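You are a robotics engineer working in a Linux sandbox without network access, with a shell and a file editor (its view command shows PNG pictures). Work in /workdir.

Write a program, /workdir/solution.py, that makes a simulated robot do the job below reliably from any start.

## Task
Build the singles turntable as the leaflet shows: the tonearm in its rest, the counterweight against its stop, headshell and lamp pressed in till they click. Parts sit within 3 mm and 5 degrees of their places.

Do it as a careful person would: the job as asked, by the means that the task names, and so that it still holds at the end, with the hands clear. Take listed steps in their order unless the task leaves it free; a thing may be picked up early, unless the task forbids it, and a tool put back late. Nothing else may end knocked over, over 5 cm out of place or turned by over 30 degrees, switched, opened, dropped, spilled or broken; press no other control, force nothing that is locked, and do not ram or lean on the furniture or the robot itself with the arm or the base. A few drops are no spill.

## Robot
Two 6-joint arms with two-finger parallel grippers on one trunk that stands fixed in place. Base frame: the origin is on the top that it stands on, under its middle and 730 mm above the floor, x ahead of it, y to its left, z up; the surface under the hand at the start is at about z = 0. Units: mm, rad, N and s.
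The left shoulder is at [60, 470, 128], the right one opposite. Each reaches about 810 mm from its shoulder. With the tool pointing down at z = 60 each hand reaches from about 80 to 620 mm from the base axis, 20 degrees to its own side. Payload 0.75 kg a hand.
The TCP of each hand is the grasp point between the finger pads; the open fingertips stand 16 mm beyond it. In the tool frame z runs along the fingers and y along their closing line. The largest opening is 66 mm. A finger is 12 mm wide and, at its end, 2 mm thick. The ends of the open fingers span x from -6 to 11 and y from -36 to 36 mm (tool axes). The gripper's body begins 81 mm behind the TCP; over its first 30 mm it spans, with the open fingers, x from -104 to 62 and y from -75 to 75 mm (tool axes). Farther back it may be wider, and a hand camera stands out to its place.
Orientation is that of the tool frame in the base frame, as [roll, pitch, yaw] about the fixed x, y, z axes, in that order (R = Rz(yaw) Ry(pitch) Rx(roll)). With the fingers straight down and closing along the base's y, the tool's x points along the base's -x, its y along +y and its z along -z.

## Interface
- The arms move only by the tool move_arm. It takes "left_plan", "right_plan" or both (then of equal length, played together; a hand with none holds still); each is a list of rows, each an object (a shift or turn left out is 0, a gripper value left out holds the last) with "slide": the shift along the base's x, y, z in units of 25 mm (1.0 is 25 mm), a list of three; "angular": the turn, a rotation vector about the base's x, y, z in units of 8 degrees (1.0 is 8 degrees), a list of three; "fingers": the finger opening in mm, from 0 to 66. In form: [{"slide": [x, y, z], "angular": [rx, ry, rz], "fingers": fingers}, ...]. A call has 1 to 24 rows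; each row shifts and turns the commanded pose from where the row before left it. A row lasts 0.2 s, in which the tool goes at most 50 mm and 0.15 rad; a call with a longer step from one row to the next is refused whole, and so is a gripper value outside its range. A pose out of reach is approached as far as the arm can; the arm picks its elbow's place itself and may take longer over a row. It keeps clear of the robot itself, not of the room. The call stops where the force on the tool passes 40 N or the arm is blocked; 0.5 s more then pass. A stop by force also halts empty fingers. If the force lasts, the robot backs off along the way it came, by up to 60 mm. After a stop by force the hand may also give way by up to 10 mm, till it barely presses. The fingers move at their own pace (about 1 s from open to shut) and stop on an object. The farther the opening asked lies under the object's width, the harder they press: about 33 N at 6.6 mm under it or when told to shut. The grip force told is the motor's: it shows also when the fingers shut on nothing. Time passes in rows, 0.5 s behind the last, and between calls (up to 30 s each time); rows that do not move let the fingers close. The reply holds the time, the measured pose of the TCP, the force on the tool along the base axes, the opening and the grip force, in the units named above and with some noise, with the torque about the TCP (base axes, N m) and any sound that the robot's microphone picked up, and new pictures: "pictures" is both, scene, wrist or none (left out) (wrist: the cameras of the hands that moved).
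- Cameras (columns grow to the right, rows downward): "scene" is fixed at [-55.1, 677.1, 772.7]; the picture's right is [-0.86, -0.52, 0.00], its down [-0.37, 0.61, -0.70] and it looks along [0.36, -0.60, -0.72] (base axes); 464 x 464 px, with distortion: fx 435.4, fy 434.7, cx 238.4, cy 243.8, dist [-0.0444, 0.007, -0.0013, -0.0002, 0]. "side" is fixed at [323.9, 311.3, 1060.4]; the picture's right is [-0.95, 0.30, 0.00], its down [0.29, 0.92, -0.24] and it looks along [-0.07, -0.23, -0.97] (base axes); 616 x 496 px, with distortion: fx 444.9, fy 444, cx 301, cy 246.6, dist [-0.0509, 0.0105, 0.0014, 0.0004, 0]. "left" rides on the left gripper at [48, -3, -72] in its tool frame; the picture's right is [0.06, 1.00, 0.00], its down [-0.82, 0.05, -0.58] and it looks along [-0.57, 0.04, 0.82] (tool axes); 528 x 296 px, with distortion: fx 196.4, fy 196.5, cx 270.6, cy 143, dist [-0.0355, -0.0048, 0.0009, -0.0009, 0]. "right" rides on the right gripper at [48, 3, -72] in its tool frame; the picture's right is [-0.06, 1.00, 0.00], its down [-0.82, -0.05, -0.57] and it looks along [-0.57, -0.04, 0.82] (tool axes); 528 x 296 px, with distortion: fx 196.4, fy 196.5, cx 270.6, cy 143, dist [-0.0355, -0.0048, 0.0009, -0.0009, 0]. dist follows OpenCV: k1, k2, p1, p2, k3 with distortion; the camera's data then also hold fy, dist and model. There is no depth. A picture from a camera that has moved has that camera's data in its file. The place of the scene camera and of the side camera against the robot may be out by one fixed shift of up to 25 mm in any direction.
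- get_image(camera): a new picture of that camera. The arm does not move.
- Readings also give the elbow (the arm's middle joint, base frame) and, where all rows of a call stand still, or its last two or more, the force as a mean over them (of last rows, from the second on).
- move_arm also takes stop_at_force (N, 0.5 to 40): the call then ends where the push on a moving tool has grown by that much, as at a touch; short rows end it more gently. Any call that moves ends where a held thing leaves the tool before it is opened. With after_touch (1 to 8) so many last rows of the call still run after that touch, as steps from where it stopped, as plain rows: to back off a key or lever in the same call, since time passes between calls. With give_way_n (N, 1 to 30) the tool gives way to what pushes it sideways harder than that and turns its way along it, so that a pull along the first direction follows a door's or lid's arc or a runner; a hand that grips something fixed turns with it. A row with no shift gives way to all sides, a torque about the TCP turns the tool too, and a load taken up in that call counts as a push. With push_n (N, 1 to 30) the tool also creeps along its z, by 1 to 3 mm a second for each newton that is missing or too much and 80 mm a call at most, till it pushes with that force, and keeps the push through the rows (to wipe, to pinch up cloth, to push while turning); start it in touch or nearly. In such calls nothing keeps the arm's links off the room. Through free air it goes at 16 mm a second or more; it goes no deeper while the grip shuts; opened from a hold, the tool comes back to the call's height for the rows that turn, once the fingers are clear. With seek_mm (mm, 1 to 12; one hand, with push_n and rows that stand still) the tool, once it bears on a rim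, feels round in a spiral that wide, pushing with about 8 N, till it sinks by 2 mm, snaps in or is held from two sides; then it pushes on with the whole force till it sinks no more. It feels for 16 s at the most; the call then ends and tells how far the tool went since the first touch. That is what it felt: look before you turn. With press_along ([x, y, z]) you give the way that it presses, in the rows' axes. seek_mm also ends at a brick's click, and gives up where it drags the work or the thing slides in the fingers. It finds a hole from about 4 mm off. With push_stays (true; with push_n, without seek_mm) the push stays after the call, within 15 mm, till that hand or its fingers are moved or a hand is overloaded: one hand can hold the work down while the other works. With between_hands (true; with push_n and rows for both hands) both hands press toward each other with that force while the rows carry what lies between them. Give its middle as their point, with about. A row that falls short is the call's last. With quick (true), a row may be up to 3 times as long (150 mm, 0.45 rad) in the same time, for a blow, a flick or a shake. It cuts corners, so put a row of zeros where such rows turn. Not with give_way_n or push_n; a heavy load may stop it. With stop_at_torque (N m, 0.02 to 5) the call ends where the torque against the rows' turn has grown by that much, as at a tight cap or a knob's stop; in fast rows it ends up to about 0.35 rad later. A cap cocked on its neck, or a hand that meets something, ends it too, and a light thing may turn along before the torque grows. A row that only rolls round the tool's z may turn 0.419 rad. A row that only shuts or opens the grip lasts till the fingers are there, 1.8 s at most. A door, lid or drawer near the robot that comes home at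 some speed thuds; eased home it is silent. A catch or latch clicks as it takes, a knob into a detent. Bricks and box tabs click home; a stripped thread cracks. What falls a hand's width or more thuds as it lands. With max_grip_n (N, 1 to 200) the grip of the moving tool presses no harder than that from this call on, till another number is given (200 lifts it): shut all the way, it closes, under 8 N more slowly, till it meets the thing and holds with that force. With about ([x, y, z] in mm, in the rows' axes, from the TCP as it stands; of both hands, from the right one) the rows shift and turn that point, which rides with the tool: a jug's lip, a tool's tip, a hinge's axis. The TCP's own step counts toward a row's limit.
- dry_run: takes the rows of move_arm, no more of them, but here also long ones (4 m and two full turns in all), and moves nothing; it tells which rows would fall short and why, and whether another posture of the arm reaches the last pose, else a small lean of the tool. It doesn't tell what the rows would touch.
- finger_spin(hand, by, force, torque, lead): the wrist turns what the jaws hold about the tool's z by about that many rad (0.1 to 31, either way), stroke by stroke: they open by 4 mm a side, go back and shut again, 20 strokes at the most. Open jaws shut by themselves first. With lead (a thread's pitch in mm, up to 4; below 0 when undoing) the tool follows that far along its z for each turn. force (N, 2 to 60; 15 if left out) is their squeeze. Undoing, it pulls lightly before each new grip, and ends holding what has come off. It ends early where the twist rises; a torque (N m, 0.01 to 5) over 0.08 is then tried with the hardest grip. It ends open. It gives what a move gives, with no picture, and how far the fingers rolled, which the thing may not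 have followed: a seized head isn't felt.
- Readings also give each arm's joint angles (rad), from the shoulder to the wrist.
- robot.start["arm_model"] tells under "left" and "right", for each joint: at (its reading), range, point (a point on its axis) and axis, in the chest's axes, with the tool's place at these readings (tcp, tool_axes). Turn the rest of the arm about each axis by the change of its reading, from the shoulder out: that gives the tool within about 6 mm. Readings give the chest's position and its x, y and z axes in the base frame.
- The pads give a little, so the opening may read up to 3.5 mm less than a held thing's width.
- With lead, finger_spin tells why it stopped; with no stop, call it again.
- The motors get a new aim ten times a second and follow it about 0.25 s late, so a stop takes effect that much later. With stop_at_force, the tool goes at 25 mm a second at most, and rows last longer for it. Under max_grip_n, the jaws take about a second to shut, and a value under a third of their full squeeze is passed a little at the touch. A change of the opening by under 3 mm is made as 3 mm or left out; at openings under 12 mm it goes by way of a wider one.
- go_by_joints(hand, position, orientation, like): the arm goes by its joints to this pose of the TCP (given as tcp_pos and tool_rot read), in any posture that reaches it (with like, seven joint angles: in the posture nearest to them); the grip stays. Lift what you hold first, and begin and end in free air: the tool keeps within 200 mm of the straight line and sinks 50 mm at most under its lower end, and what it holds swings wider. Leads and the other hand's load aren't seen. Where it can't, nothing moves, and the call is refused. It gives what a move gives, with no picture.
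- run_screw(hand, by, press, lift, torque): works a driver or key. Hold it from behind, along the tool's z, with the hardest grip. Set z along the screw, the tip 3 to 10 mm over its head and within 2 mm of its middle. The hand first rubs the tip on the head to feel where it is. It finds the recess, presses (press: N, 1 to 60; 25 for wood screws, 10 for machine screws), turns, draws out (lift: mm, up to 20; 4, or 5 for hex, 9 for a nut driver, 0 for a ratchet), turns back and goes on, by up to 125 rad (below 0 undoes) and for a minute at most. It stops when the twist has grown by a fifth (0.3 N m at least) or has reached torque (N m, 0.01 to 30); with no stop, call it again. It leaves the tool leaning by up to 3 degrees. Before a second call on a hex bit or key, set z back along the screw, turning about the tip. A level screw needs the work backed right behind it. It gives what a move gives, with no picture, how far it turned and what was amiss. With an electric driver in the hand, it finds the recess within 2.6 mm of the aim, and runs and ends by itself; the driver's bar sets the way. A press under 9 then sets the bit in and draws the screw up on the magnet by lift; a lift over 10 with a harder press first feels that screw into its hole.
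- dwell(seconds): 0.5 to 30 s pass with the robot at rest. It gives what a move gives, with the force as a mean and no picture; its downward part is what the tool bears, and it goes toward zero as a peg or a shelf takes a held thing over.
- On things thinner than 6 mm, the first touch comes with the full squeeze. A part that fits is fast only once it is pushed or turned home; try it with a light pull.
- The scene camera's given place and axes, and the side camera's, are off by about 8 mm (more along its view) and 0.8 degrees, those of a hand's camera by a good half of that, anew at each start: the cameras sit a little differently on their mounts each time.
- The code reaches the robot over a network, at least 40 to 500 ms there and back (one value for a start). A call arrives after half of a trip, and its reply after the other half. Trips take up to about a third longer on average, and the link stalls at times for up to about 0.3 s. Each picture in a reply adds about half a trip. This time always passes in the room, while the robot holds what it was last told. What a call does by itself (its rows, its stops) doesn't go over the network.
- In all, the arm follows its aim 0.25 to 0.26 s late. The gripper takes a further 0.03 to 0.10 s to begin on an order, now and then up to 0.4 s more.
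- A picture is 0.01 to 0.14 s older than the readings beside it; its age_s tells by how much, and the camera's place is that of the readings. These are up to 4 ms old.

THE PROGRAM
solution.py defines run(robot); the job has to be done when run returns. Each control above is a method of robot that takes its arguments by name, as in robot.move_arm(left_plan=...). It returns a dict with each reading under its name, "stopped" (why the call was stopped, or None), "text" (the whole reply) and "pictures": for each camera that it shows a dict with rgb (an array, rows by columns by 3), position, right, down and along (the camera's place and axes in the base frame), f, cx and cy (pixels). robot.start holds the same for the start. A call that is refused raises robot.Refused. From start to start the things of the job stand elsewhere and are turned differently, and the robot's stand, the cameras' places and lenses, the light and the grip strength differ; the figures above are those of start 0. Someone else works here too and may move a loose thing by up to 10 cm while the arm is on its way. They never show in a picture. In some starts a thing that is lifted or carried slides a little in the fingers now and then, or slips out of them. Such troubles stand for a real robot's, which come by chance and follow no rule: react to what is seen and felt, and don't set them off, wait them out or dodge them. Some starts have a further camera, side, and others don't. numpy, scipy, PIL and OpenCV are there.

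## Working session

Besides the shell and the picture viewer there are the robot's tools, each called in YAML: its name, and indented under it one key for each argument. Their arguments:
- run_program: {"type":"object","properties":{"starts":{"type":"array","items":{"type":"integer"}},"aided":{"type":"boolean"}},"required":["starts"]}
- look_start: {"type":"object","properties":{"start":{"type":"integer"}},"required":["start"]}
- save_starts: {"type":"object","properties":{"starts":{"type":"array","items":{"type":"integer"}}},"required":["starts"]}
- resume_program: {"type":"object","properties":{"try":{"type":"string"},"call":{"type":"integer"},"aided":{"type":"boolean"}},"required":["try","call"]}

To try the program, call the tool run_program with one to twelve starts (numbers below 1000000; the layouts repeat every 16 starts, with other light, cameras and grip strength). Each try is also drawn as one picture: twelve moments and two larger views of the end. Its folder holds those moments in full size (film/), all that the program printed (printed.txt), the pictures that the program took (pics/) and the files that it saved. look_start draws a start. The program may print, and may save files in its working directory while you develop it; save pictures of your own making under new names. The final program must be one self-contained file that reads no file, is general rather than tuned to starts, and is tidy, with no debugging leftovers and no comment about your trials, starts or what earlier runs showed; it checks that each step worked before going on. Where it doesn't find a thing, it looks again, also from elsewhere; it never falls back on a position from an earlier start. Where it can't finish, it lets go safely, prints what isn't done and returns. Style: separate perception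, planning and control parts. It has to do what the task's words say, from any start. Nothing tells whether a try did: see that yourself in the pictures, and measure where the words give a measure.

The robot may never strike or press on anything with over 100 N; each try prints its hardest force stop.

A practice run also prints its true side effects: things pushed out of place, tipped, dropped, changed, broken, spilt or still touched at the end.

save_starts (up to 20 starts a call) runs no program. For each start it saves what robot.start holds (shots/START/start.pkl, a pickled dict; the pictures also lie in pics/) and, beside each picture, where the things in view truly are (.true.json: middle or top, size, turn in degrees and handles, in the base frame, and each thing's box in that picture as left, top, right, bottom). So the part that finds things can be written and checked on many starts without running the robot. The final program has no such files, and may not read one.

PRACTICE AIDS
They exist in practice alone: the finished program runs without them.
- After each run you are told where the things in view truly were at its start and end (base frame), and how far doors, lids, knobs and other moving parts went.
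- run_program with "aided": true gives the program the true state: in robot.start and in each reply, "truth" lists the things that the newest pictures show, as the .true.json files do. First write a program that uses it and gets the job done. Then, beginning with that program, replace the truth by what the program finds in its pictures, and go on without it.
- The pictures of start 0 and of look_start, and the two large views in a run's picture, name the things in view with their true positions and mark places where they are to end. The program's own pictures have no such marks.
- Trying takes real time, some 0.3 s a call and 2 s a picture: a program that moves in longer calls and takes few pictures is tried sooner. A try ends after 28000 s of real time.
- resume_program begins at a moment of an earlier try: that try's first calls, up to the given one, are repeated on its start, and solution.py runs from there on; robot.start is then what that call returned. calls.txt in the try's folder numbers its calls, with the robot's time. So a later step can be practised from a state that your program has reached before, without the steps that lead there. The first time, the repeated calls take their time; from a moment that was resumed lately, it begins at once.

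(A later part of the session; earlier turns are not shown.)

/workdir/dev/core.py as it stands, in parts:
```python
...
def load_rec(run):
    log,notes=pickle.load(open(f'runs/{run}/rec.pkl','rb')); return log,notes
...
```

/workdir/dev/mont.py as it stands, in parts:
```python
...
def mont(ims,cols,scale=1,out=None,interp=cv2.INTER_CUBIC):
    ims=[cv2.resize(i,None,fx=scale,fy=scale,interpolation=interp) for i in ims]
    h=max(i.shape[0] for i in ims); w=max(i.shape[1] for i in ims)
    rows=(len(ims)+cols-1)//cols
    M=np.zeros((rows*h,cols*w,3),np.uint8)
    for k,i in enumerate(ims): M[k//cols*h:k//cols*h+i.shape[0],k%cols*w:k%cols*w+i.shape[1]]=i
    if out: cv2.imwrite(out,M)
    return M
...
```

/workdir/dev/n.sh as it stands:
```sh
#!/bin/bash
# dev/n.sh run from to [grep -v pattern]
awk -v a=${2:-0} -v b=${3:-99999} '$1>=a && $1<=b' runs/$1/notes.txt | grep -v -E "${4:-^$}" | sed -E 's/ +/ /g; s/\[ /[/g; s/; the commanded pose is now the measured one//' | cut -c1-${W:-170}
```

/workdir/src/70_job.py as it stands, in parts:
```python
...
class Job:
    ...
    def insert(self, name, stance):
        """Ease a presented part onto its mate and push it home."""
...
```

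```bash
cd /workdir; cat src/60_control.py; cat dev/m.sh; cat dev/core.py; cat dev/hooks.py
```

```text
# ======================================================================================
# Control
# ======================================================================================

class Arms:
    """Both arms. Their joints are soft and stick, so each joint is aimed ahead of where it is to go."""

    # How far each joint trails its aim: at least, and per mm of the hand's lever about it.
    SAG = np.array([[0, 6.8, 0, 0, 0, 0], [0, -0.061, -0.025, -0.05, -0.05, 0]]) / 1000
    FRICTION = np.array([[3, 6.4, 8.5, 3, 4.6, 2.6], [0, 0.026, 0, 0, 0, 0]]) / 1000
    STIFFNESS = np.array([200, 300, 290, 80, 80, 30]) * 1000     # N mm per rad

    def __init__(self, robot):
        self.robot, start = robot, robot.start
        chest = Pose(np.transpose(start["chest axes"]), start["chest position"])
        self.linkages = {hand: Linkage(start["arm_model"][hand], chest) for hand in HANDS}
        self.clicks, self.aims, self.ways = 0, {}, {}
        self.learnt = {hand: np.zeros((3, 6)) for hand in HANDS}
        self._read(start)
        self.mounts = {hand: self.told[hand].inv @ Picture(start["pictures"][hand]).told for hand in HANDS}
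        for hand in HANDS:
            self.relax(hand)

    def _read(self, reply):
        self.reply, self.postures, self.told = reply, {}, {}
        self.clicks += any(sound in str(reply.get("heard")) for sound in ("snap", "click"))
        for hand, linkage in self.linkages.items():
            self.told[hand] = Pose(Rotation.from_euler("xyz", reply[f"{hand}_tool_rot"]).as_matrix(),
                                   reply[f"{hand}_tcp_pos"])
            rough = linkage.angles(reply[f"{hand}_joint angles"])
            fine = linkage.solve(self.told[hand], rough)
            angles = fine if fine is not None and np.abs(fine - rough).max() < 0.05 else rough
            self.postures[hand] = Posture(angles, reply[f"{hand}_finger_gap"])

    def angles(self, hand):
        return self.postures[hand].angles

    def gap(self, hand):
        return self.postures[hand].gap

    def view(self, hand):
        return View(hand, Picture(self.robot.get_image(camera=hand)["pictures"][hand]), self.postures)

    def _lead(self, hand, angles, ways):
        """How far ahead each joint is aimed when it moves the given way: 1, -1, or 0 for rest."""
        points, axes, tool = self.linkages[hand].chain(angles)
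        lever = np.cross(tool(-110 * Z) - points, axes)[:, 2]
        friction = self.FRICTION[0] + self.FRICTION[1] * np.abs(lever)
        return self.SAG[0] + self.SAG[1] * lever + ways * friction + self.learnt[hand][ways, range(6)]

    def relax(self, hand):
        """Aim an arm so that it rests where it is. This ends any push and makes its aim known again."""
        self.ways[hand] = np.zeros(6, int)
        self.aims[hand] = self.angles(hand) + self._lead(hand, self.angles(hand), self.ways[hand])
        pose = self.linkages[hand].pose(self.aims[hand])
        try:
            self._read(self.robot.go_by_joints(hand=hand, position=pose.t.tolist(),
                                               orientation=Rotation.from_matrix(pose.R).as_euler("xyz").tolist(),
                                               like=list(self.reply[f"{hand}_joint angles"])))
        except self.robot.Refused:
            self.aims[hand] = self.angles(hand)

    def _play(self, hand, rows, **options):
        """Play rows, and tell why they stopped early, if they did."""
        for first in range(0, len(rows), 24):
            try:
                self._read(self.robot.move_arm(**{f"{hand}_plan": rows[first:first + 24]}, **options))
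                stopped = self.reply["stopped"] or "out of reach" in self.reply["text"] and "it fell short"
            except self.robot.Refused as refusal:
                stopped = str(refusal)
            if stopped:
                self.relax(hand)
                return stopped
        return None

    def _rows(self, hand, start, end, stride, eased=False):
        """Rows that take the aim from one posture to another, joint by joint in step."""
        for count in itertools.count(1):
            shares = np.r_[:count, count - np.array([0.5, 0.2, 0] if eased else [0])] / count
            poses = [self.linkages[hand].pose(start + share * (end - start)) for share in shares]
            steps = np.array([a.step_to(b) for a, b in zip(poses, poses[1:])])
            if np.linalg.norm(steps.reshape(-1, 2, 3) / [[stride], [stride / 260]], axis=2).max() < 1:
                return [{"slide": (step[:3] / 25).tolist(), "angular": (np.degrees(step[3:]) / 8).tolist()}
                        for step in steps]

    def follow(self, hand, stops, stride, learn=False):
        """Pass through some postures by so many mm a row, and tell why the arm stopped early, if it did.

        Before a joint turns round, its aim crosses the friction band. With learn, the final miss corrects later aims.
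        """
        last, ways, aim, rows = self.angles(hand), self.ways[hand], self.aims[hand], []
        for index, stop in enumerate(stops):
            onward = np.where(np.abs(stop - last) > 0.0015, np.sign(stop - last), ways).astype(int)
            if (onward != ways).any():
                ready = aim + 0.85 * (self._lead(hand, last, onward) - self._lead(hand, last, ways))
                rows += self._rows(hand, aim, ready, 20)
                aim = ready
            end = stop + self._lead(hand, stop, onward)
            rows += self._rows(hand, aim, end, stride, index == len(stops) - 1)
            last, ways, aim = stop, onward, end
        self.aims[hand], self.ways[hand] = aim, ways
        stopped = self._play(hand, rows)
        if learn and not stopped:
            self.learnt[hand][ways, range(6)] += 0.6 * np.clip(last - self.angles(hand), -0.008, 0.008)
        elif stride > 25:
            self.learnt[hand] *= 0.5
        return stopped

    def fingers(self, hand, opening):
        self._play(hand, [{"fingers": float(opening)}, {}])

    def press(self, hand, way, force, reach):
        """Creep along a way, for about so many mm at most, till the tool pushes with the force."""
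        if not self._play(hand, [{}] * min(7 + int(reach / 3), 24), push_n=force, press_along=way.tolist()):
            self.relax(hand)

    def push(self, hand, angles, force, point):
        """Aim at a posture and, beyond it, by as much as each joint gives when a point of the tool exerts a force."""
        points, axes, tool = self.linkages[hand].chain(angles)
        self.ways[hand] = np.zeros(6, int)
        aim = angles + self._lead(hand, angles, self.ways[hand]) + np.cross(axes, tool(point) - points) @ force / self.STIFFNESS
        rows, self.aims[hand] = self._rows(hand, self.aims[hand], aim, 2.5), aim
        return self._play(hand, rows + [{}] * 3)

    def seek(self, hand, way, force):
        """Feel round for a hole, and press into it."""
        if not self._play(hand, [{}], push_n=force, press_along=way.tolist(), seek_mm=4):
            self.relax(hand)


class Motion:
    """Moves the hands among the things, in the coordinates of the estimate."""

    BRISK, STEADY, SLOW = 30, 12, 4     # mm a row

    def __init__(self, arms, world):
        self.arms, self.world = arms, world
        self.grips, self.lost = {}, {}

    def tool(self, hand):
        return self.world.tool(hand, self.arms.angles(hand))

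    def pose(self, name):
        """Where a thing is now, held or not."""
        parent = self.world.parent[name]
        return self.tool(parent) @ self.world.mean[name] if parent in HANDS else self.world.pose(name)

    def planner(self, hand):
        return Planner(self.world, hand, self.arms.postures[OTHER[hand]])

    def lose(self, name):
        """Strike a thing and its riders from the estimate, and note where to look for them first."""
        for each in reversed(self.world.family(name)):
            self.lost[each] = self.pose(each)(SHAPES[each].centre)
            self.world.forget(each)

    def check_load(self, hand):
        """Give up on a held part if the fingers have shut behind it."""
        for name in self.world.children(hand):
            if self.arms.gap(hand) < self.grips[hand].least:
                self.lose(name)
                raise Unable(f"the {name} has slipped out of the fingers")

    def _follow(self, hand, stops, stride, learn=False):
        stopped = self.arms.follow(hand, stops, stride, learn)
        if stopped and self.world.children(hand):
            self.arms.fingers(hand, 0)
        self.check_load(hand)
        if not stopped and np.abs(self.arms.angles(hand) - stops[-1]).max() > 0.08:
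            stopped = "it lagged far behind"
            self.arms.relax(hand)
        if stopped:
            self.world.shunned[hand].append(self.world.tool(hand, stops[-1]))
            raise Unable(f"the {hand} arm has not got to where it was sent ({stopped})")

    def travel(self, hand, goal):
        """Take an arm through free air to a posture; an idle other arm first goes home."""
        if not self.world.children(OTHER[hand]):
            self.go_home(OTHER[hand])
        self._travel(hand, goal)

    def go_home(self, hand):
        if np.abs(self.arms.angles(hand) - home(self.world, hand)).max() > 0.1:
            self._travel(hand, home(self.world, hand))

    def _travel(self, hand, goal):
        if goal is None:
            raise Unable("a pose is out of reach")
        self._follow(hand, self.planner(hand).route(self.arms.angles(hand), goal, self.arms.gap(hand)), self.BRISK)

    def _line(self, hand, start, end):
        """The postures along a straight line, without the first."""
        count = 1 + int(np.linalg.norm(end.t - start.t) / 18)
        stops = [self.world.angles_for(hand, start.toward(end, (step + 1) / count), self.arms.angles(hand))
                 for step in range(count)]
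        if any(stop is None for stop in stops):
            raise Unable("a pose is out of reach")
        return stops

    def slide(self, hand, tool, stride=STEADY):
        """Move a hand in a straight line."""
        self._follow(hand, self._line(hand, self.tool(hand), tool), stride)

    def back_off(self, hand):
        self.slide(hand, backed(self.tool(hand), STANDOFF))

    def move(self, hand, tool):
        """Move a hand straight to a pose that is near, and else by a planned way."""
        step = self.tool(hand).step_to(tool)
        if np.linalg.norm(step[:3]) < STANDOFF and np.linalg.norm(step[3:]) < 0.15:
            self.slide(hand, tool)
        else:
            self.travel(hand, self.world.angles_for(hand, tool))

    def home_in(self, hand, tool, way, points, tolerance):
        """Bring a hand slowly along a way to a pose, again and again till some points of it miss by little."""
        before, counted = tool.moved(-7 * way), np.eye(3) - 0.5 * np.outer(way, way)
        for attempt in range(8):
            self._follow(hand, self._line(hand, self.tool(hand), before) + self._line(hand, before, tool), self.SLOW, True)
            miss = np.linalg.norm((self.tool(hand)(points) - tool(points)) @ counted, axis=1).max()
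            if miss < tolerance * (1 + attempt / 4):
                return
        raise Unable(f"the {hand} hand does not come to rest where it should")

    def advance(self, hand, tool, way):
        """Slide a hand along a way to a pose in short steps, and stop pushing on where it falls behind."""
        while True:
            left = max((tool.t - self.tool(hand).t) @ way - 8, 0)
            self.slide(hand, tool.moved(-left * way), self.SLOW)
            if not left or (tool.t - self.tool(hand).t) @ way > left + 3:
                return

    def shove(self, hand, line, way, point, forces):
        """Push along a way with growing forces till something clicks or gives way, and tell whether it clicked.

        The tool is kept on the line through a pose; the force acts at a point of the tool.
        """
        clicks, start = self.arms.clicks, self.tool(hand)(point) @ way
        for force in forces:
            depth = self.tool(hand)(point) @ way
            angles = self.world.angles_for(hand, line.moved(way * (depth - line(point) @ way)), self.arms.angles(hand))
            if (angles is None or depth > start + 8 or self.arms.push(hand, angles, force * way, point)
                    or self.arms.clicks > clicks):
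                break
        self.arms.relax(hand)
        return self.arms.clicks > clicks
#!/bin/bash
# dev/m.sh run from to [keep-supports regex] [grep -v]: compact notes
dev/n.sh $1 $2 $3 "=track [a-z]+ *$|${5:-^$}" | cat >/dev/null
awk -v a=${2:-0} -v b=${3:-99999} '$1>=a && $1<=b' runs/$1/notes.txt | grep -v -E "=track [a-z]+ *$|${5:-^$}" | python -c "
import sys,re
keep='${4:-zzz}'
for l in sys.stdin:
    l=re.sub(r'\b(plin|boar|plat|tone|weig|hub|adap|leaf|head|lamp)(\d+)/\d+!? ?',lambda m:m[0] if re.search(keep,m[1]) or '!' in m[0] else '',l)
    l=re.sub(r' +',' ',l).replace('[ ','[').replace('true-est','t-e').replace(' tilt ',' t'); l=re.sub(r' \(\d+s\)| yaw \S+| [a-z]+ at ',' ',l)
    print(l.rstrip()[:${W:-170}])
"
import pickle,glob,sys,os,json,time
sys.path.insert(0,'/workdir/dev')
import build
from mont import mont
for _f,_t in build.parts(): exec(compile(_t,_f,'exec'))
np.set_printoptions(precision=2,suppress=True,linewidth=200)
def toolpose(r,h): return Pose(Rotation.from_euler('xyz',r[h+'_tool_rot']).as_matrix(),r[h+'_tcp_pos'])
TRUE={'spoked platter':'platter','spindle hub':'hub','tonearm':'tonearm','centre adapter':'adapter','counterweight':'weight','headshell':'headshell','stylus lamp':'lamp','turntable plinth':'plinth','parts board':'board','turntable leaflet':'leaflet'}
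def truth(start):
    out={}
    for f in glob.glob(f'/workdir/shots/{start%16}/pics/*.true.json'):
        for t in json.load(open(f))['things']: out[TRUE[t['name']]]=t
    return out
def draw(pic,things,cam,scale=2,crop=None,label=''):
    e=Edges(pic,things,cam,range(len(things)),3,2.5)
    im=cv2.resize(pic.smooth[:,:,::-1].astype(np.uint8),None,fx=scale,fy=scale,interpolation=cv2.INTER_CUBIC)
    for i,u in enumerate(e.pixel):
        cv2.circle(im,tuple(np.round((u+.5)*scale-.5).astype(int)),1 if scale>1.9 else 0,(255,0,255) if e.sides[i,0]!=e.sides[i,1] else (255,120,0),-1)
    if crop is not None:
        x,y,w,h=crop; x=int(np.clip(x-w/2,0,pic.size[0]-w)*scale); y=int(np.clip(y-h/2,0,pic.size[1]-h)*scale); im=im[y:y+int(h*scale),x:x+int(w*scale)].copy()
    cv2.putText(im,label,(2,12),0,0.45,(0,255,255))
    return im
def load_views(run,start):
    st=pickle.load(open(f'shots/{start%16}/start.pkl','rb')); L=pickle.load(open(f'runs/{run}/log.pkl','rb'))
    K={h:Linkage(st['arm_model'][h],Pose(np.array(st['chest axes']).T,st['chest position'])) for h in HANDS}
    V=[]; M={h:[] for h in HANDS}
    for tag,r in L:
        for h in HANDS:
            if h in r['pictures']:
                pic=Picture(r['pictures'][h]); M[h].append(toolpose(r,h).inv@pic.told)
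                v=View(h,pic,{g:Posture(K[g].solve(toolpose(r,g),K[g].angles(r[g+'_joint angles'])),r[g+'_finger_gap']) for g in HANDS}); v.tag=tag; V.append(v)
    return World(K,{h:(M[h][0] if M[h] else Pose()) for h in HANDS}),V
def show(W,views,out='pics/m.png',cols=3,scale=1,name=None,size=(130,110)):
    ims=[]
    for v in views:
        C=W.camera(v); crop=None if name is None else (*v.picture.project(C.inv(W.pose(name,v)(SHAPES[name].centre))),*size)
        ims.append(draw(v.picture,list(W.scene(v).values()),C,scale,crop,getattr(v,'tag','')[:22]))
    return mont(ims,cols,1,out) if out else ims
def load_rec(run):
    log,notes=pickle.load(open(f'runs/{run}/rec.pkl','rb')); return log,notes
def rec_views(run):
    log,_=load_rec(run); st=log[0][2]
    class R:
        start=st; Refused=ValueError
        def go_by_joints(**k): raise ValueError
    A=Arms(R); M={h:A.told[h].inv@Picture(st['pictures'][h]).told for h in HANDS}; V=[]
    for i,(n,k,r) in enumerate(log[1:],1):
        if isinstance(r,tuple): continue
        if 'left_tcp_pos' in r: A._read(r)
        for h in HANDS:
            if h in r.get('pictures',{}): v=View(h,Picture(r['pictures'][h]),A.postures); v.tag=str(i); v.call=i; V.append(v)
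    return World(A.linkages,M),V
def load_snap(run,call):
    class U(pickle.Unpickler):
        def persistent_load(s,n): return globals().get(n)
    S=U(open(f'runs/{run}/snap{call}.pkl','rb')).load(); vars(S[0]['world']).setdefault('shunned',{h:[] for h in HANDS}); return S
class End(BaseException): pass
def replay(run,call,until=10**9):
    """A Job at a snapshot, with a robot that gives the recorded replies (skipping to the next call of the kind asked)."""
    S,extra=load_snap(run,call); log,_=load_rec(run)
    class R:
        Refused=ValueError; i=call
        def __getattr__(s,n):
            def g(**k):
                if n=='get_image':
                    j=next(j for j in range(R.i+1,len(log)) if log[j][0]==n)
                    for m in range(R.i+1,j):
                        if isinstance(log[m][2],dict): J.arms._read(log[m][2])
                    R.i=j
                elif log[R.i+1][0]!='get_image': R.i+=1
                else: return J.arms.reply
                if R.i>until: raise End
                return log[R.i][2]
            return g
    J=Job.__new__(Job); vars(J).update(S); J.arms.robot=R(); J.R=R; J.log=log
    return J,extra
def views_at(J,calls):
    """Recorded views at some calls."""
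    V=[]
    for c in calls:
        J.arms._read(next(J.log[m][2] for m in range(c-1,0,-1) if J.log[m][0]!='get_image' and isinstance(J.log[m][2],dict)))
        (h,p),=J.log[c][2]['pictures'].items(); v=View(h,Picture(p),J.arms.postures); v.tag=str(c); V.append(v)
    return V
def _mis(a,r): return _short(JOB.misfit(a[1])) if a[1] in JOB.world.parent else ''
def _arm(a,r):
    h=a[1]; W=JOB.world; n=W.children(h)
    return f'{a[3]}N '+(_mis((0,n[0]),0) if n else str(JOB.motion.tool(h)(FINGERTIP)))+f' gap {a[0].gap(h)}'
def _push(a,r):
    h=a[1]; W=JOB.world; L=a[0].linkages[h]; d=L.pose(a[2]).step_to(L.pose(a[0].angles(h))); n=W.children(h)
    return f'{np.linalg.norm(a[3]):.0f}N off {d[:3]} {np.degrees(d[3:])} F{a[0].reply[h+"_ft_force"]} '+(_mis((0,n[0]),0) if n else '')
_survey=Scout.survey; Scout.survey=lambda s: None if s.world.parent else _survey(s)
_trace(Scout,'survey',True); _trace(Job,'fit',True); _trace(Scout,'locate',True,lambda a,r:_where(a[1])); _trace(Scout,'look_across',True,lambda a,r:_where(a[1]))
for _n in ('take','hand_over','put_down','poke'): _trace(Job,_n,True,lambda a,r:_where(a[1]))
_trace(Job,'grasp',True,lambda a,r:f'gap {JOB.arms.gap(a[2].hand)}'); _trace(Job,'make_ready')
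for _n in ('present','insert','glide','release'): _trace(Job,_n,True,_mis)
_trace(Job,'withdraw',False,_mis)
_trace(Job,'sits',False,lambda a,r:_mis(a,r)+' '+_where(a[1]))
for _n in ('press','seek'): _trace(Arms,_n,False,_arm)
_trace(Motion,'advance',False,lambda a,r:_mis((0,JOB.world.children(a[1])[0]),0)+f' F{a[0].arms.reply[a[1]+"_ft_force"]}')
_trace(Arms,'push',False,_push)
_trace(Scout,'look',False,_held); _trace(Motion,'home_in',False,lambda a,r:'%.2f'%np.linalg.norm(a[0].tool(a[1])(a[4])-a[2](a[4]),axis=1).max()); _trace(globals(),'sight'); _trace(globals(),'choose_grip'); _trace(globals(),'track')
for _n in ('fit','present'): _snapping(Job,_n)
_trace(Job,'review',True,lambda a,r:str(a[1] in JOB.seated))
```

View /workdir/runs/028_start134/film.png

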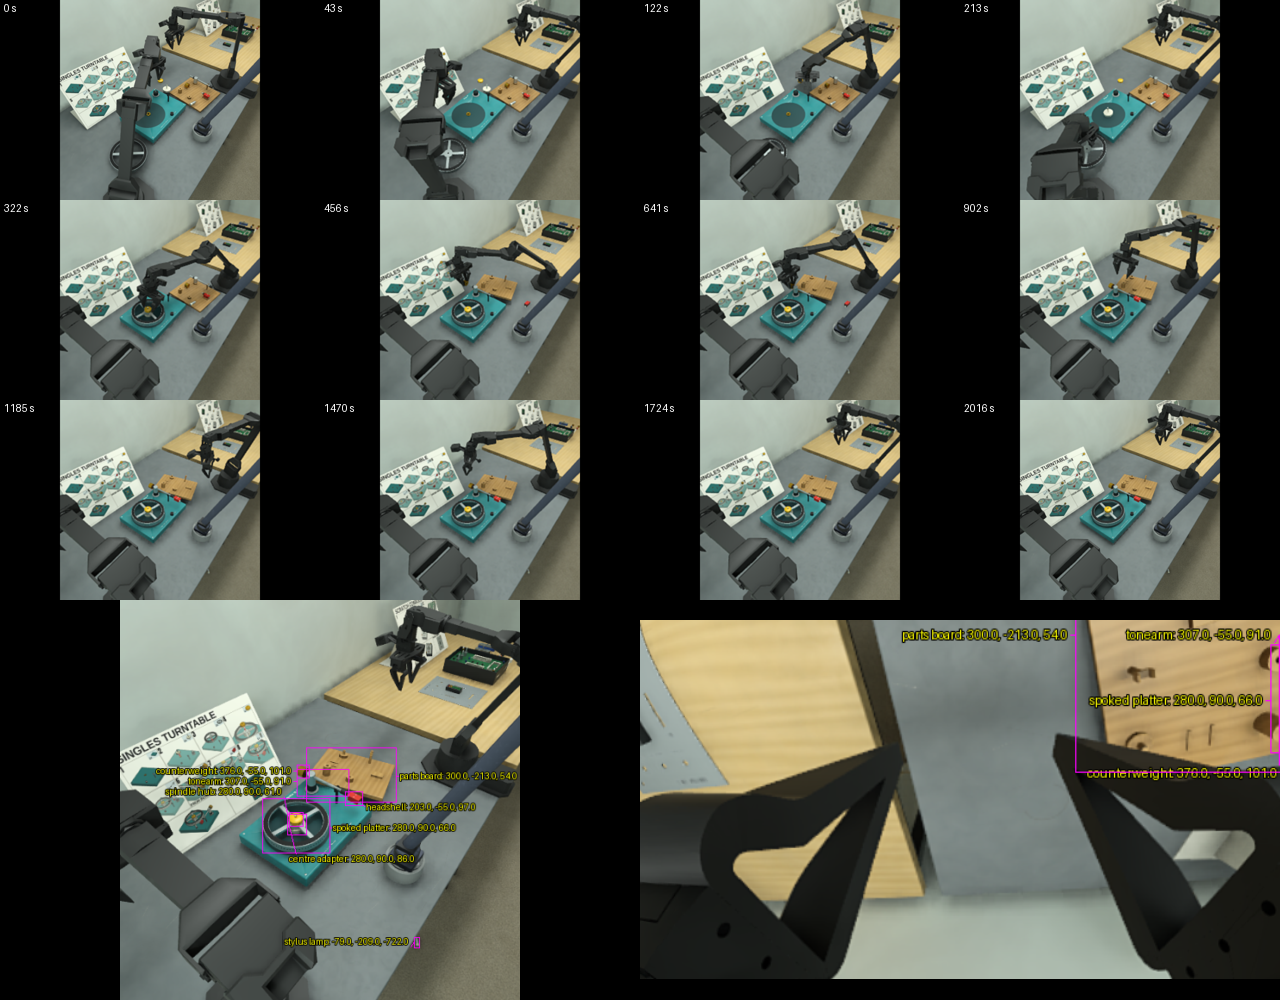

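```bash
cd /workdir; grep -n -E "fit|take" runs/028_start134/notes.txt | head -40 | cut -c1-150
```

```text
9:  25 fit hub (332s)
21:  34  take hub (408s)
32:  43  =take hub  hub at [ 384.2 -223.1   67.8] tilt 55.0 true-est [ 2.8 -0.9  0.2] tilt 54 yaw 72.0 
48:  61 fit platter (496s)
55:  68  take platter (526s)
63:  78  =take platter  platter at [206.8 318.6  52.9] tilt 1.5 true-est [ 4.2 -1.6  1.1] tilt 1 yaw 175.0 
79:  96 fit adapter (632s)
87: 101  take adapter (667s)
95: 110  =take adapter  adapter at [ 436.4 -217.6   50. ] tilt 0.8 true-est [ 2.6 -0.4  1. ] tilt 0 yaw 132.0 
111: 125 fit tonearm (830s)
119: 130  take tonearm (853s)
127: 140  =take tonearm  tonearm at [ 184.6 -322.4   91.8] tilt 0.8 true-est [ 5.4  0.4 -0.8] tilt 90 yaw -97.0 
143: 156 fit weight (929s)
151: 161  take weight (948s)
162: 170  =take weight  weight at [ 245.  -258.7   74.4] tilt 88.9 true-est [ 4.  -0.3 -0.4] tilt 93 yaw -96.0 
196: 191 fit weight (1113s)
239: 223 fit weight (1324s)
278: 250 fit headshell (1515s)
296: 258  take headshell (1573s)
308: 268  =take headshell  headshell at [  70.2 -202.4   54. ] tilt 85.6 true-est [ 5.8 -0.6 -1. ] tilt 90 yaw -1.0 
349: 304 fit lamp (1747s)
448: 403 fit lamp (2110s)
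531: 476  take lamp (2392s)
534: 476   UNABLE take lamp : the lamp lies where no hand can take it
535: 476 fit lamp (2520s)
662: 591 fit lamp (3026s)
```

```bash
cd /workdir; W=220 dev/m.sh 028_start134 140 260 'weig|boar|tone' | head -120; ls runs/028_start134 runs/028_start134/film
```

```text
 140 =look right boar75/52 weig78/46 tone74/161 | held [2.9 0.1 24.4] ax [-0.1 -0.2 -57.3] gap 25.2 | [184.6 -322.4 91.8] t0.8 t-e [5.4 0.4 -0.8] t90
 140 =take tonearm [184.6 -322.4 91.8] t0.8 t-e [5.4 0.4 -0.8] t90
 140 =make_ready tonearm <right w25.8 d4 lean0 op44 c0.1>
 140 present tonearm
 142 =look right boar71/20 tone75/155 | held [3.1 0.1 24.1] ax [-0.3 -0.2 -57.3] gap 25.2 | [303.9 -52.9 131.6] t0.3 t-e [6.1 -1.1 -1.6] t91
 144 =look right boar69/20 tone76/154 | held [3.1 0. 24.2] ax [-0.4 -0.1 -57.3] gap 25.2 | [302.9 -55. 120.4] t0.7 t-e [5.1 -1. -2.4] t91
 148 =home_in right 1.22 15s
 148 =present tonearm aside 1.1 short 23.1 t0.4
 148 insert tonearm
 150 =press right 4N aside 1.2 short 3.2 t0.1 gap 25.2 11s
 151 =look right boar64/17 tone76/148 | held [3.7 0. 24. ] ax [-2.2 0.1 -57.3] gap 25.2 | [301.8 -54. 96.6] t1.9 t-e [6.2 -1. -1.6] t89
 152 =push right 7N off [-1.2 0.1 -0.9] [0. 0. 0.2] F[-4.1, -5.9, -3.2] aside 1.5 short 2.7 t1.9
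 153 =insert tonearm aside 1.4 short 2.8 t1.9
 153 release tonearm
 156 =look right boar73/19 tone73/85
 156 =release tonearm aside 0.7 short -1.2 t0.6
 156 =sits tonearm True aside 0.7 short -1.2 t0.6 [302.5 -53.9 91. ] t0.6 t-e [4.5 -1.1 0. ] t90
 156 fit weight
 156 locate weight
 159 =track headshell [124.5 -243.3 43.2]
 159 =look right boar74/106
 161 =look right boar78/126 tone80/28
 161 =sight weight [m188 s0.80/111 o2.3] [m188 s0.81/109 o2.3] [m186 s0.80/109 o2.3]
 161 =locate weight [246.6 -259.2 32.2] t89.6 t-e [3.4 0.2 -0.2] t90
 161 =sits weight False aside 217.1 short -126.3 t6.4 [246.6 -259.2 32.2] t89.6 t-e [3.4 0.2 -0.2] t90
 161 take weight
 161 =choose_grip weight <right w31.5 d4 lean0 op50 c0.1>
 161 grasp weight
 164 =look right boar75/91 weig76/64
 166 =look right boar77/116 weig74/88
 167 =home_in right 1.23
 168 =grasp weight [1.1 0. 2.4] gap 28.8
 170 =sight board [m-163 s0.16/83 o-2.2]
 170 =look right boar12/82! weig51/107 | held [1.5 0.1 1.4] ax [-57.3 0.1 -1.8] gap 28.8 | [245. -258.7 74.4] t88.9 t-e [4. -0.3 -0.4] t93
 170 =take weight [245. -258.7 74.4] t88.9 t-e [4. -0.3 -0.4] t93
 170 =make_ready weight <right w31.5 d4 lean2 op50 c0.4>
 170 present weight
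 171 >> heard: thud
 172 =track weight [5.4 0.2 1.7]
 172 =look right tone65/31 weig73/90 | held [5.9 0.1 1.1] ax [-55.9 -0.3 -12.4] gap 28.8 | [412.2 -51.9 102.1] t79.8 t-e [5.8 -1.1 -2.1] t100
 174 =track plinth [271.5 55.6 -0.1]
 174 =look right tone49/34 weig65/93 | held [5.8 0.1 1. ] ax [-55.9 -0.2 -12.6] gap 28.8 | [410.5 -55.2 100.9] t89.5 t-e [5.5 -0.8 0.1] t90
 176 =look right tone45/31 weig62/97 | held [5.9 0.1 0.9] ax [-56. -0.2 -12.2] gap 28.8 | [411.4 -48.2 100.3] t90.3 t-e [4.6 -1.8 -0.3] t90
 181 =home_in right 1.09 16s
 181 =present weight aside 1.1 short 31.1 t0.2
 181 glide weight
 182 =advance right aside 1.7 short 27.4 t1.1 F[19.5, 17.6, -0.1]
 183 >> row 1 (right hand): it sank and bears again, or is held from two sides the right tool went since the first touch: [-30.0, -3.9, -0.6]
 184 =seek right 6N aside 5.8 short -2.9 t2.4 gap 28.6 30s
 185 =sight plinth [m778 s0.53/33 o1.8] [m752 s0.46/31 o1.6] [m623 s0.62/28 o1.4]
 185 =sight board [m-15 s0.01/18 o-2.3]
 185 =look right plin12/49! boar1/19! plat14/37! tone7/46! weig41/84 | held [5.8 0. 0.6] ax [-56.4 -0.3 -9.8] gap 28.6 | [370.1 -53.9 102.5] t89.9 t-e [5.9 -0.1 -0.5] t90  7s
 185 UNABLE glide weight : the weight has not gone onto its seat
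 186 =withdraw weight aside 6.2 short 43.5 t1.1 21s
 186 review tonearm
 191 =sight board [m597 s0.24/41 o2.8] [m597 s0.25/41 o2.4] [m580 s0.27/41 o2.4]
 191 =look left boar10/54! tone64/147 6s
 191 =sits tonearm True aside 0.5 short -1.1 t0.5 [302.7 -52.2 90.8] t0.5 t-e [5.3 -2.8 0.2] t90
 191 =review tonearm True
 191 fit weight
 191 locate plinth
 193 =look left tone41/48
 195 =sight board [m247 s0.40/40 o2.3] [m234 s0.47/26 o2.3] [m174 s0.20/38 o1.8]
 195 =sight headshell [m4 s0.27/10 o1.0] [m-13 s0.01/25 o-2.2] [m-27 s0.53/7 o2.6]
 195 =look left boar9/42! head1/25! tone50/62 7s
 195 =sight plinth [m1141 s0.74/142 o1.0] [m1141 s0.74/142 o1.0] [m1141 s0.74/142 o1.0]
 195 =locate plinth [271.9 52. 53.4] t0.0 t-e [3.1 -2. 0.6] t0
 195 =make_ready weight <right w31.5 d4 lean9 op50 c0.5>
 195 present weight
 199 =look right boar10/11 tone67/125 weig67/113 | held [5.1 0. 1.1] ax [-56.8 -0.5 -7.2] gap 28.6 | [419.3 -52.5 94.2] t91.9 t-e [1.7 -0.5 -0.2] t90
 199 look_across weight
 202 =look left tone64/47 weig76/19
 204 =look_across weight [419.4 -51.7 89.8] t89.3 t-e [0.6 -0.3 1.2] t90
 206 =look right boar5/11 tone70/133 weig65/109 | held [4.8 0. 1.6] ax [-56.9 -0.5 -6.7] gap 28.6 | [409.7 -54.1 100. ] t92.6 t-e [1.3 -0.9 -0. ] t90
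 209 =home_in right 0.73 9s
 209 =present weight aside 0.7 short 30.9 t0.2
 209 glide weight
 212 =advance right aside 1.1 short 10.7 t0.4 F[10.2, 12.9, -2.1] 10s
 213 =sight board [m877 s0.63/37 o3.1] [m852 s0.59/42 o3.1] [m715 s0.28/35 o2.5] 6s
 213 =track board [311.8 -244.6 0. ] 8s
 213 =look right boar63/37 tone71/129 weig61/109 | held [3.2 0.1 3.1] ax [-57.2 -0.8 -3.6] gap 28.6 | [382.6 -54.8 99.6] t93.3 t-e [3.4 -0.2 1.4] t92  15s
 214 =advance right aside 0.9 short 8.7 t1.0 F[2.2, -0.4, -0.9] 12s
 215 =track weight 8s
 215 =track plinth 6s
 215 =look right boar59/34 tone71/127 weig58/108 | held [2.8 0.2 3.7] ax [-57.3 -0.6 0.2] gap 28.6 | [381.4 -55.6 100.4] t94.9 t-e [3.6 -0.4 2.6] t93  18s
 216 =advance right aside 1.9 short 7.7 t0.8 F[-3.1, -6.3, -5.9] 12s
 217 =track plinth 7s
 217 =look right boar49/31 tone72/120 weig63/109 | held [4.2 0.1 1.9] ax [-57.3 -0. -0.1] gap 28.4 | [381.5 -55.8 101.9] t89.9 t-e [1.5 -0.2 0.1] t93  12s
 217 UNABLE glide weight : the weight has stuck on its way
 218 =withdraw weight aside 1.9 short 43.3 t0.9 10s
 218 review tonearm
 223 =track board [323.1 -240.4 0. ]
 223 =look left boar50/31 tone69/149 6s
 223 =sits tonearm True aside 0.7 short -0.8 t0.3 [303.3 -53.1 91.2] t0.2 t-e [4.7 -1.9 -0.2] t90
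 223 =review tonearm True
 223 fit weight
 223 locate plinth
 225 =sight board [m334 s0.36/29 o3.1] [m320 s0.37/36 o2.8] [m319 s0.29/38 o3.1]
 225 =track board 8s
 225 =look left boar17/56! tone63/48 10s
 227 =sight headshell [m10 s0.59/5 o3.1] [m-4 s0.66/5 o1.8] [m-7 s0.36/4 o1.7]
 227 =track headshell 9s
 227 =sight board [m248 s0.39/42 o2.3] [m238 s0.28/39 o2.3] [m179 s0.18/36 o2.0]
 227 =track board 8s
 227 =look left boar5/23! head3/26! tone61/60 20s
 227 =sight plinth [m1143 s0.75/139 o1.0] [m1143 s0.75/139 o1.0] [m1142 s0.75/139 o1.0] 12s
 227 =locate plinth [271.7 51.3 53.4] t0.0 t-e [3.3 -1.3 0.6] t0
 227 =make_ready weight <right w31.5 d4 lean0 op50 c0.4>
 227 present weight
 231 =track board [315.7 -239.5 0. ]
 231 =look right boar54/50 tone52/28 weig63/110 | held [4. 0. 1.8] ax [-57.3 -0.2 -0.8] gap 28.4 | [419.6 -52. 99.8] t89.7 t-e [3.4 -1. 0.2] t92
 231 look_across weight
 234 =sight board [m114 s0.31/36 o2.4] [m90 s0.31/35 o2.3] [m90 s0.21/36 o2.4] 7s
 234 =track board 9s
 234 =look left boar10/46! tone70/75 weig81/34 11s
 236 =look_across weight [419.6 -52. 105.2] t90.8 t-e [3.4 -1. -1.2] t92
 238 =look right boar34/79 tone72/42 weig63/110 | held [4. -0.1 1.6] ax [-57.3 -0.4 -0.9] gap 28.4 | [410.7 -54.1 97.8] t89.2 t-e [3.3 -0.9 0.2] t93  6s
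 241 =home_in right 0.96 9s
 241 =present weight aside 0.9 short 30.7 t0.2
 241 glide weight
runs/028_start134:
calls.txt
film
film.png
notes.txt
pics
printed.txt
rec.pkl
snap110.pkl
snap125.pkl
snap140.pkl
snap156.pkl
snap170.pkl
snap191.pkl
snap195.pkl
snap223.pkl
snap227.pkl
snap25.pkl
snap250.pkl
snap283.pkl
snap304.pkl
snap403.pkl
snap43.pkl
snap476.pkl
snap591.pkl
snap61.pkl
snap78.pkl
snap96.pkl
solution.py

runs/028_start134/film:
00_0s.png
01_43s.png
02_122s.png
03_213s.png
04_322s.png
05_456s.png
06_641s.png
07_902s.png
08_1185s.png
09_1470s.png
10_1724s.png
11_2016s.png
```

```bash
cd /workdir; export OMP_NUM_THREADS=1 OPENBLAS_NUM_THREADS=1; cat > dev/p1.py <<'E'
# dev/p1.py run calls... : raw pictures
import sys; sys.path.insert(0,'/workdir/dev')
from core import *
run=sys.argv[1]; log,_=load_rec(run); ims=[]
for c in map(int,sys.argv[2:]):
    for h,p in log[c][2]['pictures'].items():
        im=np.ascontiguousarray(np.array(p['rgb'])[:,:,::-1]); im=cv2.resize(im,None,fx=1.4,fy=1.4,interpolation=cv2.INTER_CUBIC); cv2.putText(im,f'{c} {h}',(2,12),0,0.45,(0,255,255)); ims.append(im)
mont(ims,2,1,'pics/m.png')
E
python dev/p1.py 028_start134 164 166 170 172; python - <<'E'
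import sys; sys.path.insert(0,'/workdir/dev')
from core import *
log,_=load_rec('028_start134')
for c in range(165,173):
    n,k,r=log[c]
    if n!='get_image': print(c,n,len(k.get('right_plan',[])),r['right_tcp_pos'],r['right_ft_force'],r['right_ft_torque'],r['right_finger_gap'],r['right_grasp_force'],r.get('heard'))
E
cat src/20_models.py
```

```text
165 move_arm 6 [251.6, -256.6, 55.7] [0.7, 0.8, 4.3] [-0.13, 0.2, -0.01] 50.0 0.0 None
167 move_arm 8 [251.4, -254.9, 34.0] [1.7, 0.4, 4.1] [-0.21, 0.14, 0.01] 50.0 0.1 None
168 move_arm 2 [250.8, -254.9, 33.0] [3.7, 2.5, 6.7] [-0.16, 0.26, 0.01] 28.8 32.9 None
169 move_arm 8 [249.5, -255.2, 73.8] [0.3, 0.1, -11.7] [0.28, -0.3, 0.02] 28.8 33.0 None
171 move_arm 22 [423.2, -48.7, 103.2] [10.2, 11.2, 0.9] [-0.13, 0.17, -0.02] 28.8 33.0 thud
# ======================================================================================
# The things. Each is described in its own frame; the kit's frames have x to its back and z up.
# ======================================================================================

(TABLE, TEAL, MAT, BLACK, SILVER, STEEL, BRASS, WOOD, RED, YELLOW, WHITE, BAND, DULL, HOLE, PAPER, FINGER,
 UNKNOWN) = range(17)
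NONDESCRIPT = (DULL, UNKNOWN)

# For each material: its mean lightness, red against green and yellow against blue, then the lower triangle
# of the Cholesky factor of their covariance.
TONES = np.array([
$TONES])
TONE_MEAN = TONES[:, :3]
TONE_WHITENING = np.linalg.inv([[[a, 0, 0], [b, c, 0], [d, e, f]] for a, b, c, d, e, f in TONES[:, 3:]])
TONE_PEAK = np.log(np.linalg.det(TONE_WHITENING))

ORIGIN = np.zeros(3)
DECK = $ph
BEARING = np.array([$bx, $by, DECK])
SOCKET = np.array([$sx, $sy, DECK])
PIVOT = np.array([$vx, $vy, DECK])
REST = np.array([$rx, $ry, DECK])
TUBE = np.array([0, 0, $tz])


def hole(axis, through, radius):
    """The dark mouth of a hole in a face that looks along the axis."""
    return rod(axis, through, 0, 0.1, radius, HOLE)


def block(centre, half_x, half_y, heights, material, trust=1.0):
    x, y, z = centre
    return box((x - half_x, x + half_x), (y - half_y, y + half_y), np.add(heights, z), material, trust)


PLINTH = Shape([
    block(ORIGIN, $px, $py, ($pz0, DECK), TEAL, 0.5),
    block(ORIGIN, 110, 142, (0, $pz0), UNKNOWN, 0),
    rod(Z, BEARING, 0, 0.1, $matr, MAT),
    rod(Z, BEARING, 0, $bearh, $bearr, BRASS),
    hole(Z, BEARING + $bearh * Z, $bearo),
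    rod(Z, SOCKET, 0, $sh, $sr, BLACK),
    hole(Z, SOCKET + $sh * Z, 3.3),
    rod(Z, PIVOT, 0, $flh, $flr, SILVER),
    rod(Z, PIVOT, $flh, $vh, $vr, BLACK),
    rod(Z, PIVOT, $vh, $pinh, $pinr, STEEL),
    rod(Z, REST, 0, $rh, $rr, BLACK),
    block(REST, $rt, $rw, ($rh, $rb), BLACK),
    block(REST + $rm * Y, $rt, $rp, ($rb, $rtop), BLACK),
    block(REST - $rm * Y, $rt, $rp, ($rb, $rtop), BLACK)])

BOARD = Shape([
    block(ORIGIN, $bX, $bY, (0, $bh), WOOD),
    rod(Z, ($h1x, $h1y, 0), $bh, $h1h, $h1r, WOOD),
    hole(Z, ($h1x, $h1y, $h1h), $h1o),
    rod(Z, ($h2x, $h2y, 0), $bh, $h2h, $h2r, WOOD),
    hole(Z, ($h2x, $h2y, $h2h), $h2o),
    rod(Z, ($tx, $ty, 0), $bh, $th, $tr, WOOD, 0.5),
    rod(Z, ($tx, $ty, 0), $th, 46, 4.5, WOOD, 0),
    block(($fx, $ty, 0), 4, 8, ($bh, 60), UNKNOWN, 0),
    block(($kx, $ky, 0), $kX, $kY, ($bh, $kh), WOOD, 0.5)])

LEAFLET = Shape([
    Hull([(x + back, y, z) for x, z in (($Lx0, 0), ($Lx1, $Lh)) for y in (-$Lw, $Lw) for back in (0, 2)], PAPER, 0.3),
    *(Hull([(x, y + side, z) for x, z in (($Wx0, 0), ($Wx1, 0), ($Wx2, $Wh)) for side in (-1, 1)], PAPER, 0.3)
      for y in (-$Wy, $Wy))])

HUB = Shape([
    rod(Z, ORIGIN, 0, $hub0, $shr, STEEL),
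    rod(Z, ORIGIN, $hub0, $hub1, $hubr, WHITE),
    rod(Z, ORIGIN, $hub1, $hubT, $spr, STEEL),
    rod(Z, ORIGIN, $hubT, $hubL, $spr, STEEL, 0.5, $sptip)], is_round=True)

PLATTER = Shape([
    rod(Z, ORIGIN, $Pb0, $Pbh - 0.2, $Pbr, DULL, 0),
    rod(Z, ORIGIN, $Pbh - 0.2, $Pbh, $Pbr, SILVER),
    hole(Z, $Pbh * Z, $Po),
    *(block(ORIGIN, *half, heights, material, trust) for half in ((73, $Psw), ($Psw, 73))
      for heights, material, trust in ((($Psz0, $Psz1 - 0.2), DULL, 0), (($Psz1 - 0.2, $Psz1), SILVER, 1))),
    rod(Z, ORIGIN, 0, $Ph - 0.2, 87, DULL, 0, bore=71.5),
    rod(Z, ORIGIN, $Ph - 0.2, $Ph, $Pmr, BLACK, bore=$Pmi)])

ADAPTER = Shape([
    rod(Z, ORIGIN, 0, $ah1, $ar, YELLOW),
    rod(Z, ORIGIN, $ah1, $ah, $ar, YELLOW, 0.3, $ar2),
    hole(Z, $ah * Z, $ao),
    hole(-Z, ORIGIN, $ao0)], is_round=True)

TONEARM = Shape([
    rod(Z, ORIGIN, 0, $Hh, $Hr, SILVER),
    rod(X, TUBE, $fr1, 0, $tubr, SILVER),
    rod(X, TUBE, $fr0, $fr1, $frr, BLACK),
    rod(X, TUBE, 9, $st1, $str, BLACK),
    rod(X, TUBE, $st1, $stub1, $stubr, STEEL)])

WEIGHT = Shape([
    rod(Z, ORIGIN, -$cwh, $cwh, $cwr, BRASS),
    hole(Z, $cwh * Z, $cwo),
    hole(-Z, -$cwh * Z, $cwo)], is_round=True)

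HEADSHELL = Shape([
    box(($hs0, $hs1), (-$hsw, $hsw), ($hsz0, $hsz1), RED),
    box(($hb0, $hb1), (-$hbw, $hbw), ($hbz, $hsz0), RED),
    rod(X, ORIGIN, $cl0, $cl1, $clr, BLACK),
    rod(X, ORIGIN, $cl1, $pl1, $plr, STEEL)])

LAMP = Shape([
    rod(Z, ORIGIN, 0, $l0, $lpr, STEEL),
    rod(Z, ORIGIN, $l0, $l1, $lr, SILVER),
    rod(Z, ORIGIN, $l1, $l2, $lbr, BAND),
    rod(Z, ORIGIN, $l2, $l3, $lr, SILVER),
    rod(Z, ORIGIN, $l3, $lL, $lr, SILVER, 1.0, $lcr)], is_round=True)

SHAPES = {"plinth": PLINTH, "board": BOARD, "leaflet": LEAFLET, "hub": HUB, "platter": PLATTER, "adapter": ADAPTER,
          "tonearm": TONEARM, "weight": WEIGHT, "headshell": HEADSHELL, "lamp": LAMP}

# Where the parts that have a cradle on the board lie in it.
CRADLES = {"tonearm": Pose(t=($tx, $ty, $th)),
           "weight": Pose(turn(Y, 90), (70, -6, 32)),
           "headshell": Pose(t=(-50.5, -5, 39.5))}

# What each part goes onto, and its pose in that thing's frame when it sits there.
SEATS = {"hub": ("plinth", Pose(t=BEARING - 22.4 * Z)),
         "platter": ("hub", Pose(t=30.7 * Z)),
         "adapter": ("platter", Pose(t=26.1 * Z)),
         "tonearm": ("plinth", Pose(t=PIVOT + 27.2 * Z)),
         "weight": ("tonearm", Pose(turn(Y, 90), TUBE + 30.5 * X)),
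         "headshell": ("tonearm", Pose(t=TUBE - 121.3 * X)),
         "lamp": ("plinth", Pose(t=SOCKET + 2.4 * Z))}

STOCKED_BOARD = Shape(BOARD.solids + [solid.placed(pose) for name, pose in CRADLES.items()
                                      for solid in SHAPES[name].solids])

# The middle of some parts' bulk on their z axis: turned over about it, such a part looks much the same.
BULK = {"hub": 35.5, "adapter": 5.0, "tonearm": TUBE[2], "lamp": 28.0}

# The middle of a finger's end, the middle of its pad and the hand's camera, in the tool's frame with the fingers shut.
FINGERTIP = np.array([2.2, 0, 16])
PAD = np.array([2.2, 0, 9])
EYE = np.array([48, 0, -72])
WIDEST = 66.0

# The robot: each finger in the tool's frame when shut, the gripper's body, the fingers' span, the mast and an arm.
FINGERS = [Shape([
    Hull([(x, side * y, 16) for x in (-2.72, 7.1) for y in (0, 1.67)]
         + [(x, side * y, -60) for x in (-30.39, 22.22) for y in (7.74, 35.26)], FINGER),
    rod(side * Y, (12, 0, -50), 4, 36, 14, UNKNOWN, 0),
    box((-22, 22), (side * 8, side * 38), (-81, -57), UNKNOWN, 0)]) for side in (-1, 1)]
GRIPPER = Shape([box((-38, 28), (-77, 77), (-106, -76), UNKNOWN, 0), box((20, 63), (-13, 13), (-94, -70), UNKNOWN, 0),
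                 box((-118, -36), (-26, 26), (-144, -96), UNKNOWN, 0), box((-42, 42), (-42, 42), (-215, -106), UNKNOWN, 0)])
SPAN = Shape([Hull([(x, y, 18) for x in (-5, 9) for y in (-37, 37)]
                   + [(x, y, -81) for x in (-34, 28) for y in (-72, 72)], UNKNOWN, 0)])
MAST = Shape([rod(Z, ORIGIN, 0, 75, 62, UNKNOWN, 0), rod(Z, ORIGIN, 75, 900, 36, UNKNOWN, 0)])
FOOT = Shape([rod(Z, ORIGIN, 0, 25, 125, UNKNOWN, 0), rod(Z, ORIGIN, 25, 160, 96, UNKNOWN, 0)])
UPPER_ARM = Shape([rod(Z, ORIGIN, 0, 306, 60, UNKNOWN, 0)])
FOREARM = Shape([rod(Z, ORIGIN, 0, 300, 45, UNKNOWN, 0, 40)])


def finger_parts(tool, opening):
    return [(finger, tool @ Pose(t=side * opening / 2 * Y)) for side, finger in zip((-1, 1), FINGERS)]


def arm_parts(linkage, angles):
    """The foot, the upper arm and the forearm as (shape, pose)."""
    shoulder, _, elbow, wrist = linkage.chain(angles)[0][:4]
    return [(FOOT, Pose(t=shoulder * [1, 1, 0])), (UPPER_ARM, Pose(swing(Z, elbow - shoulder), shoulder)),
            (FOREARM, Pose(swing(Z, wrist - elbow), elbow))]
```

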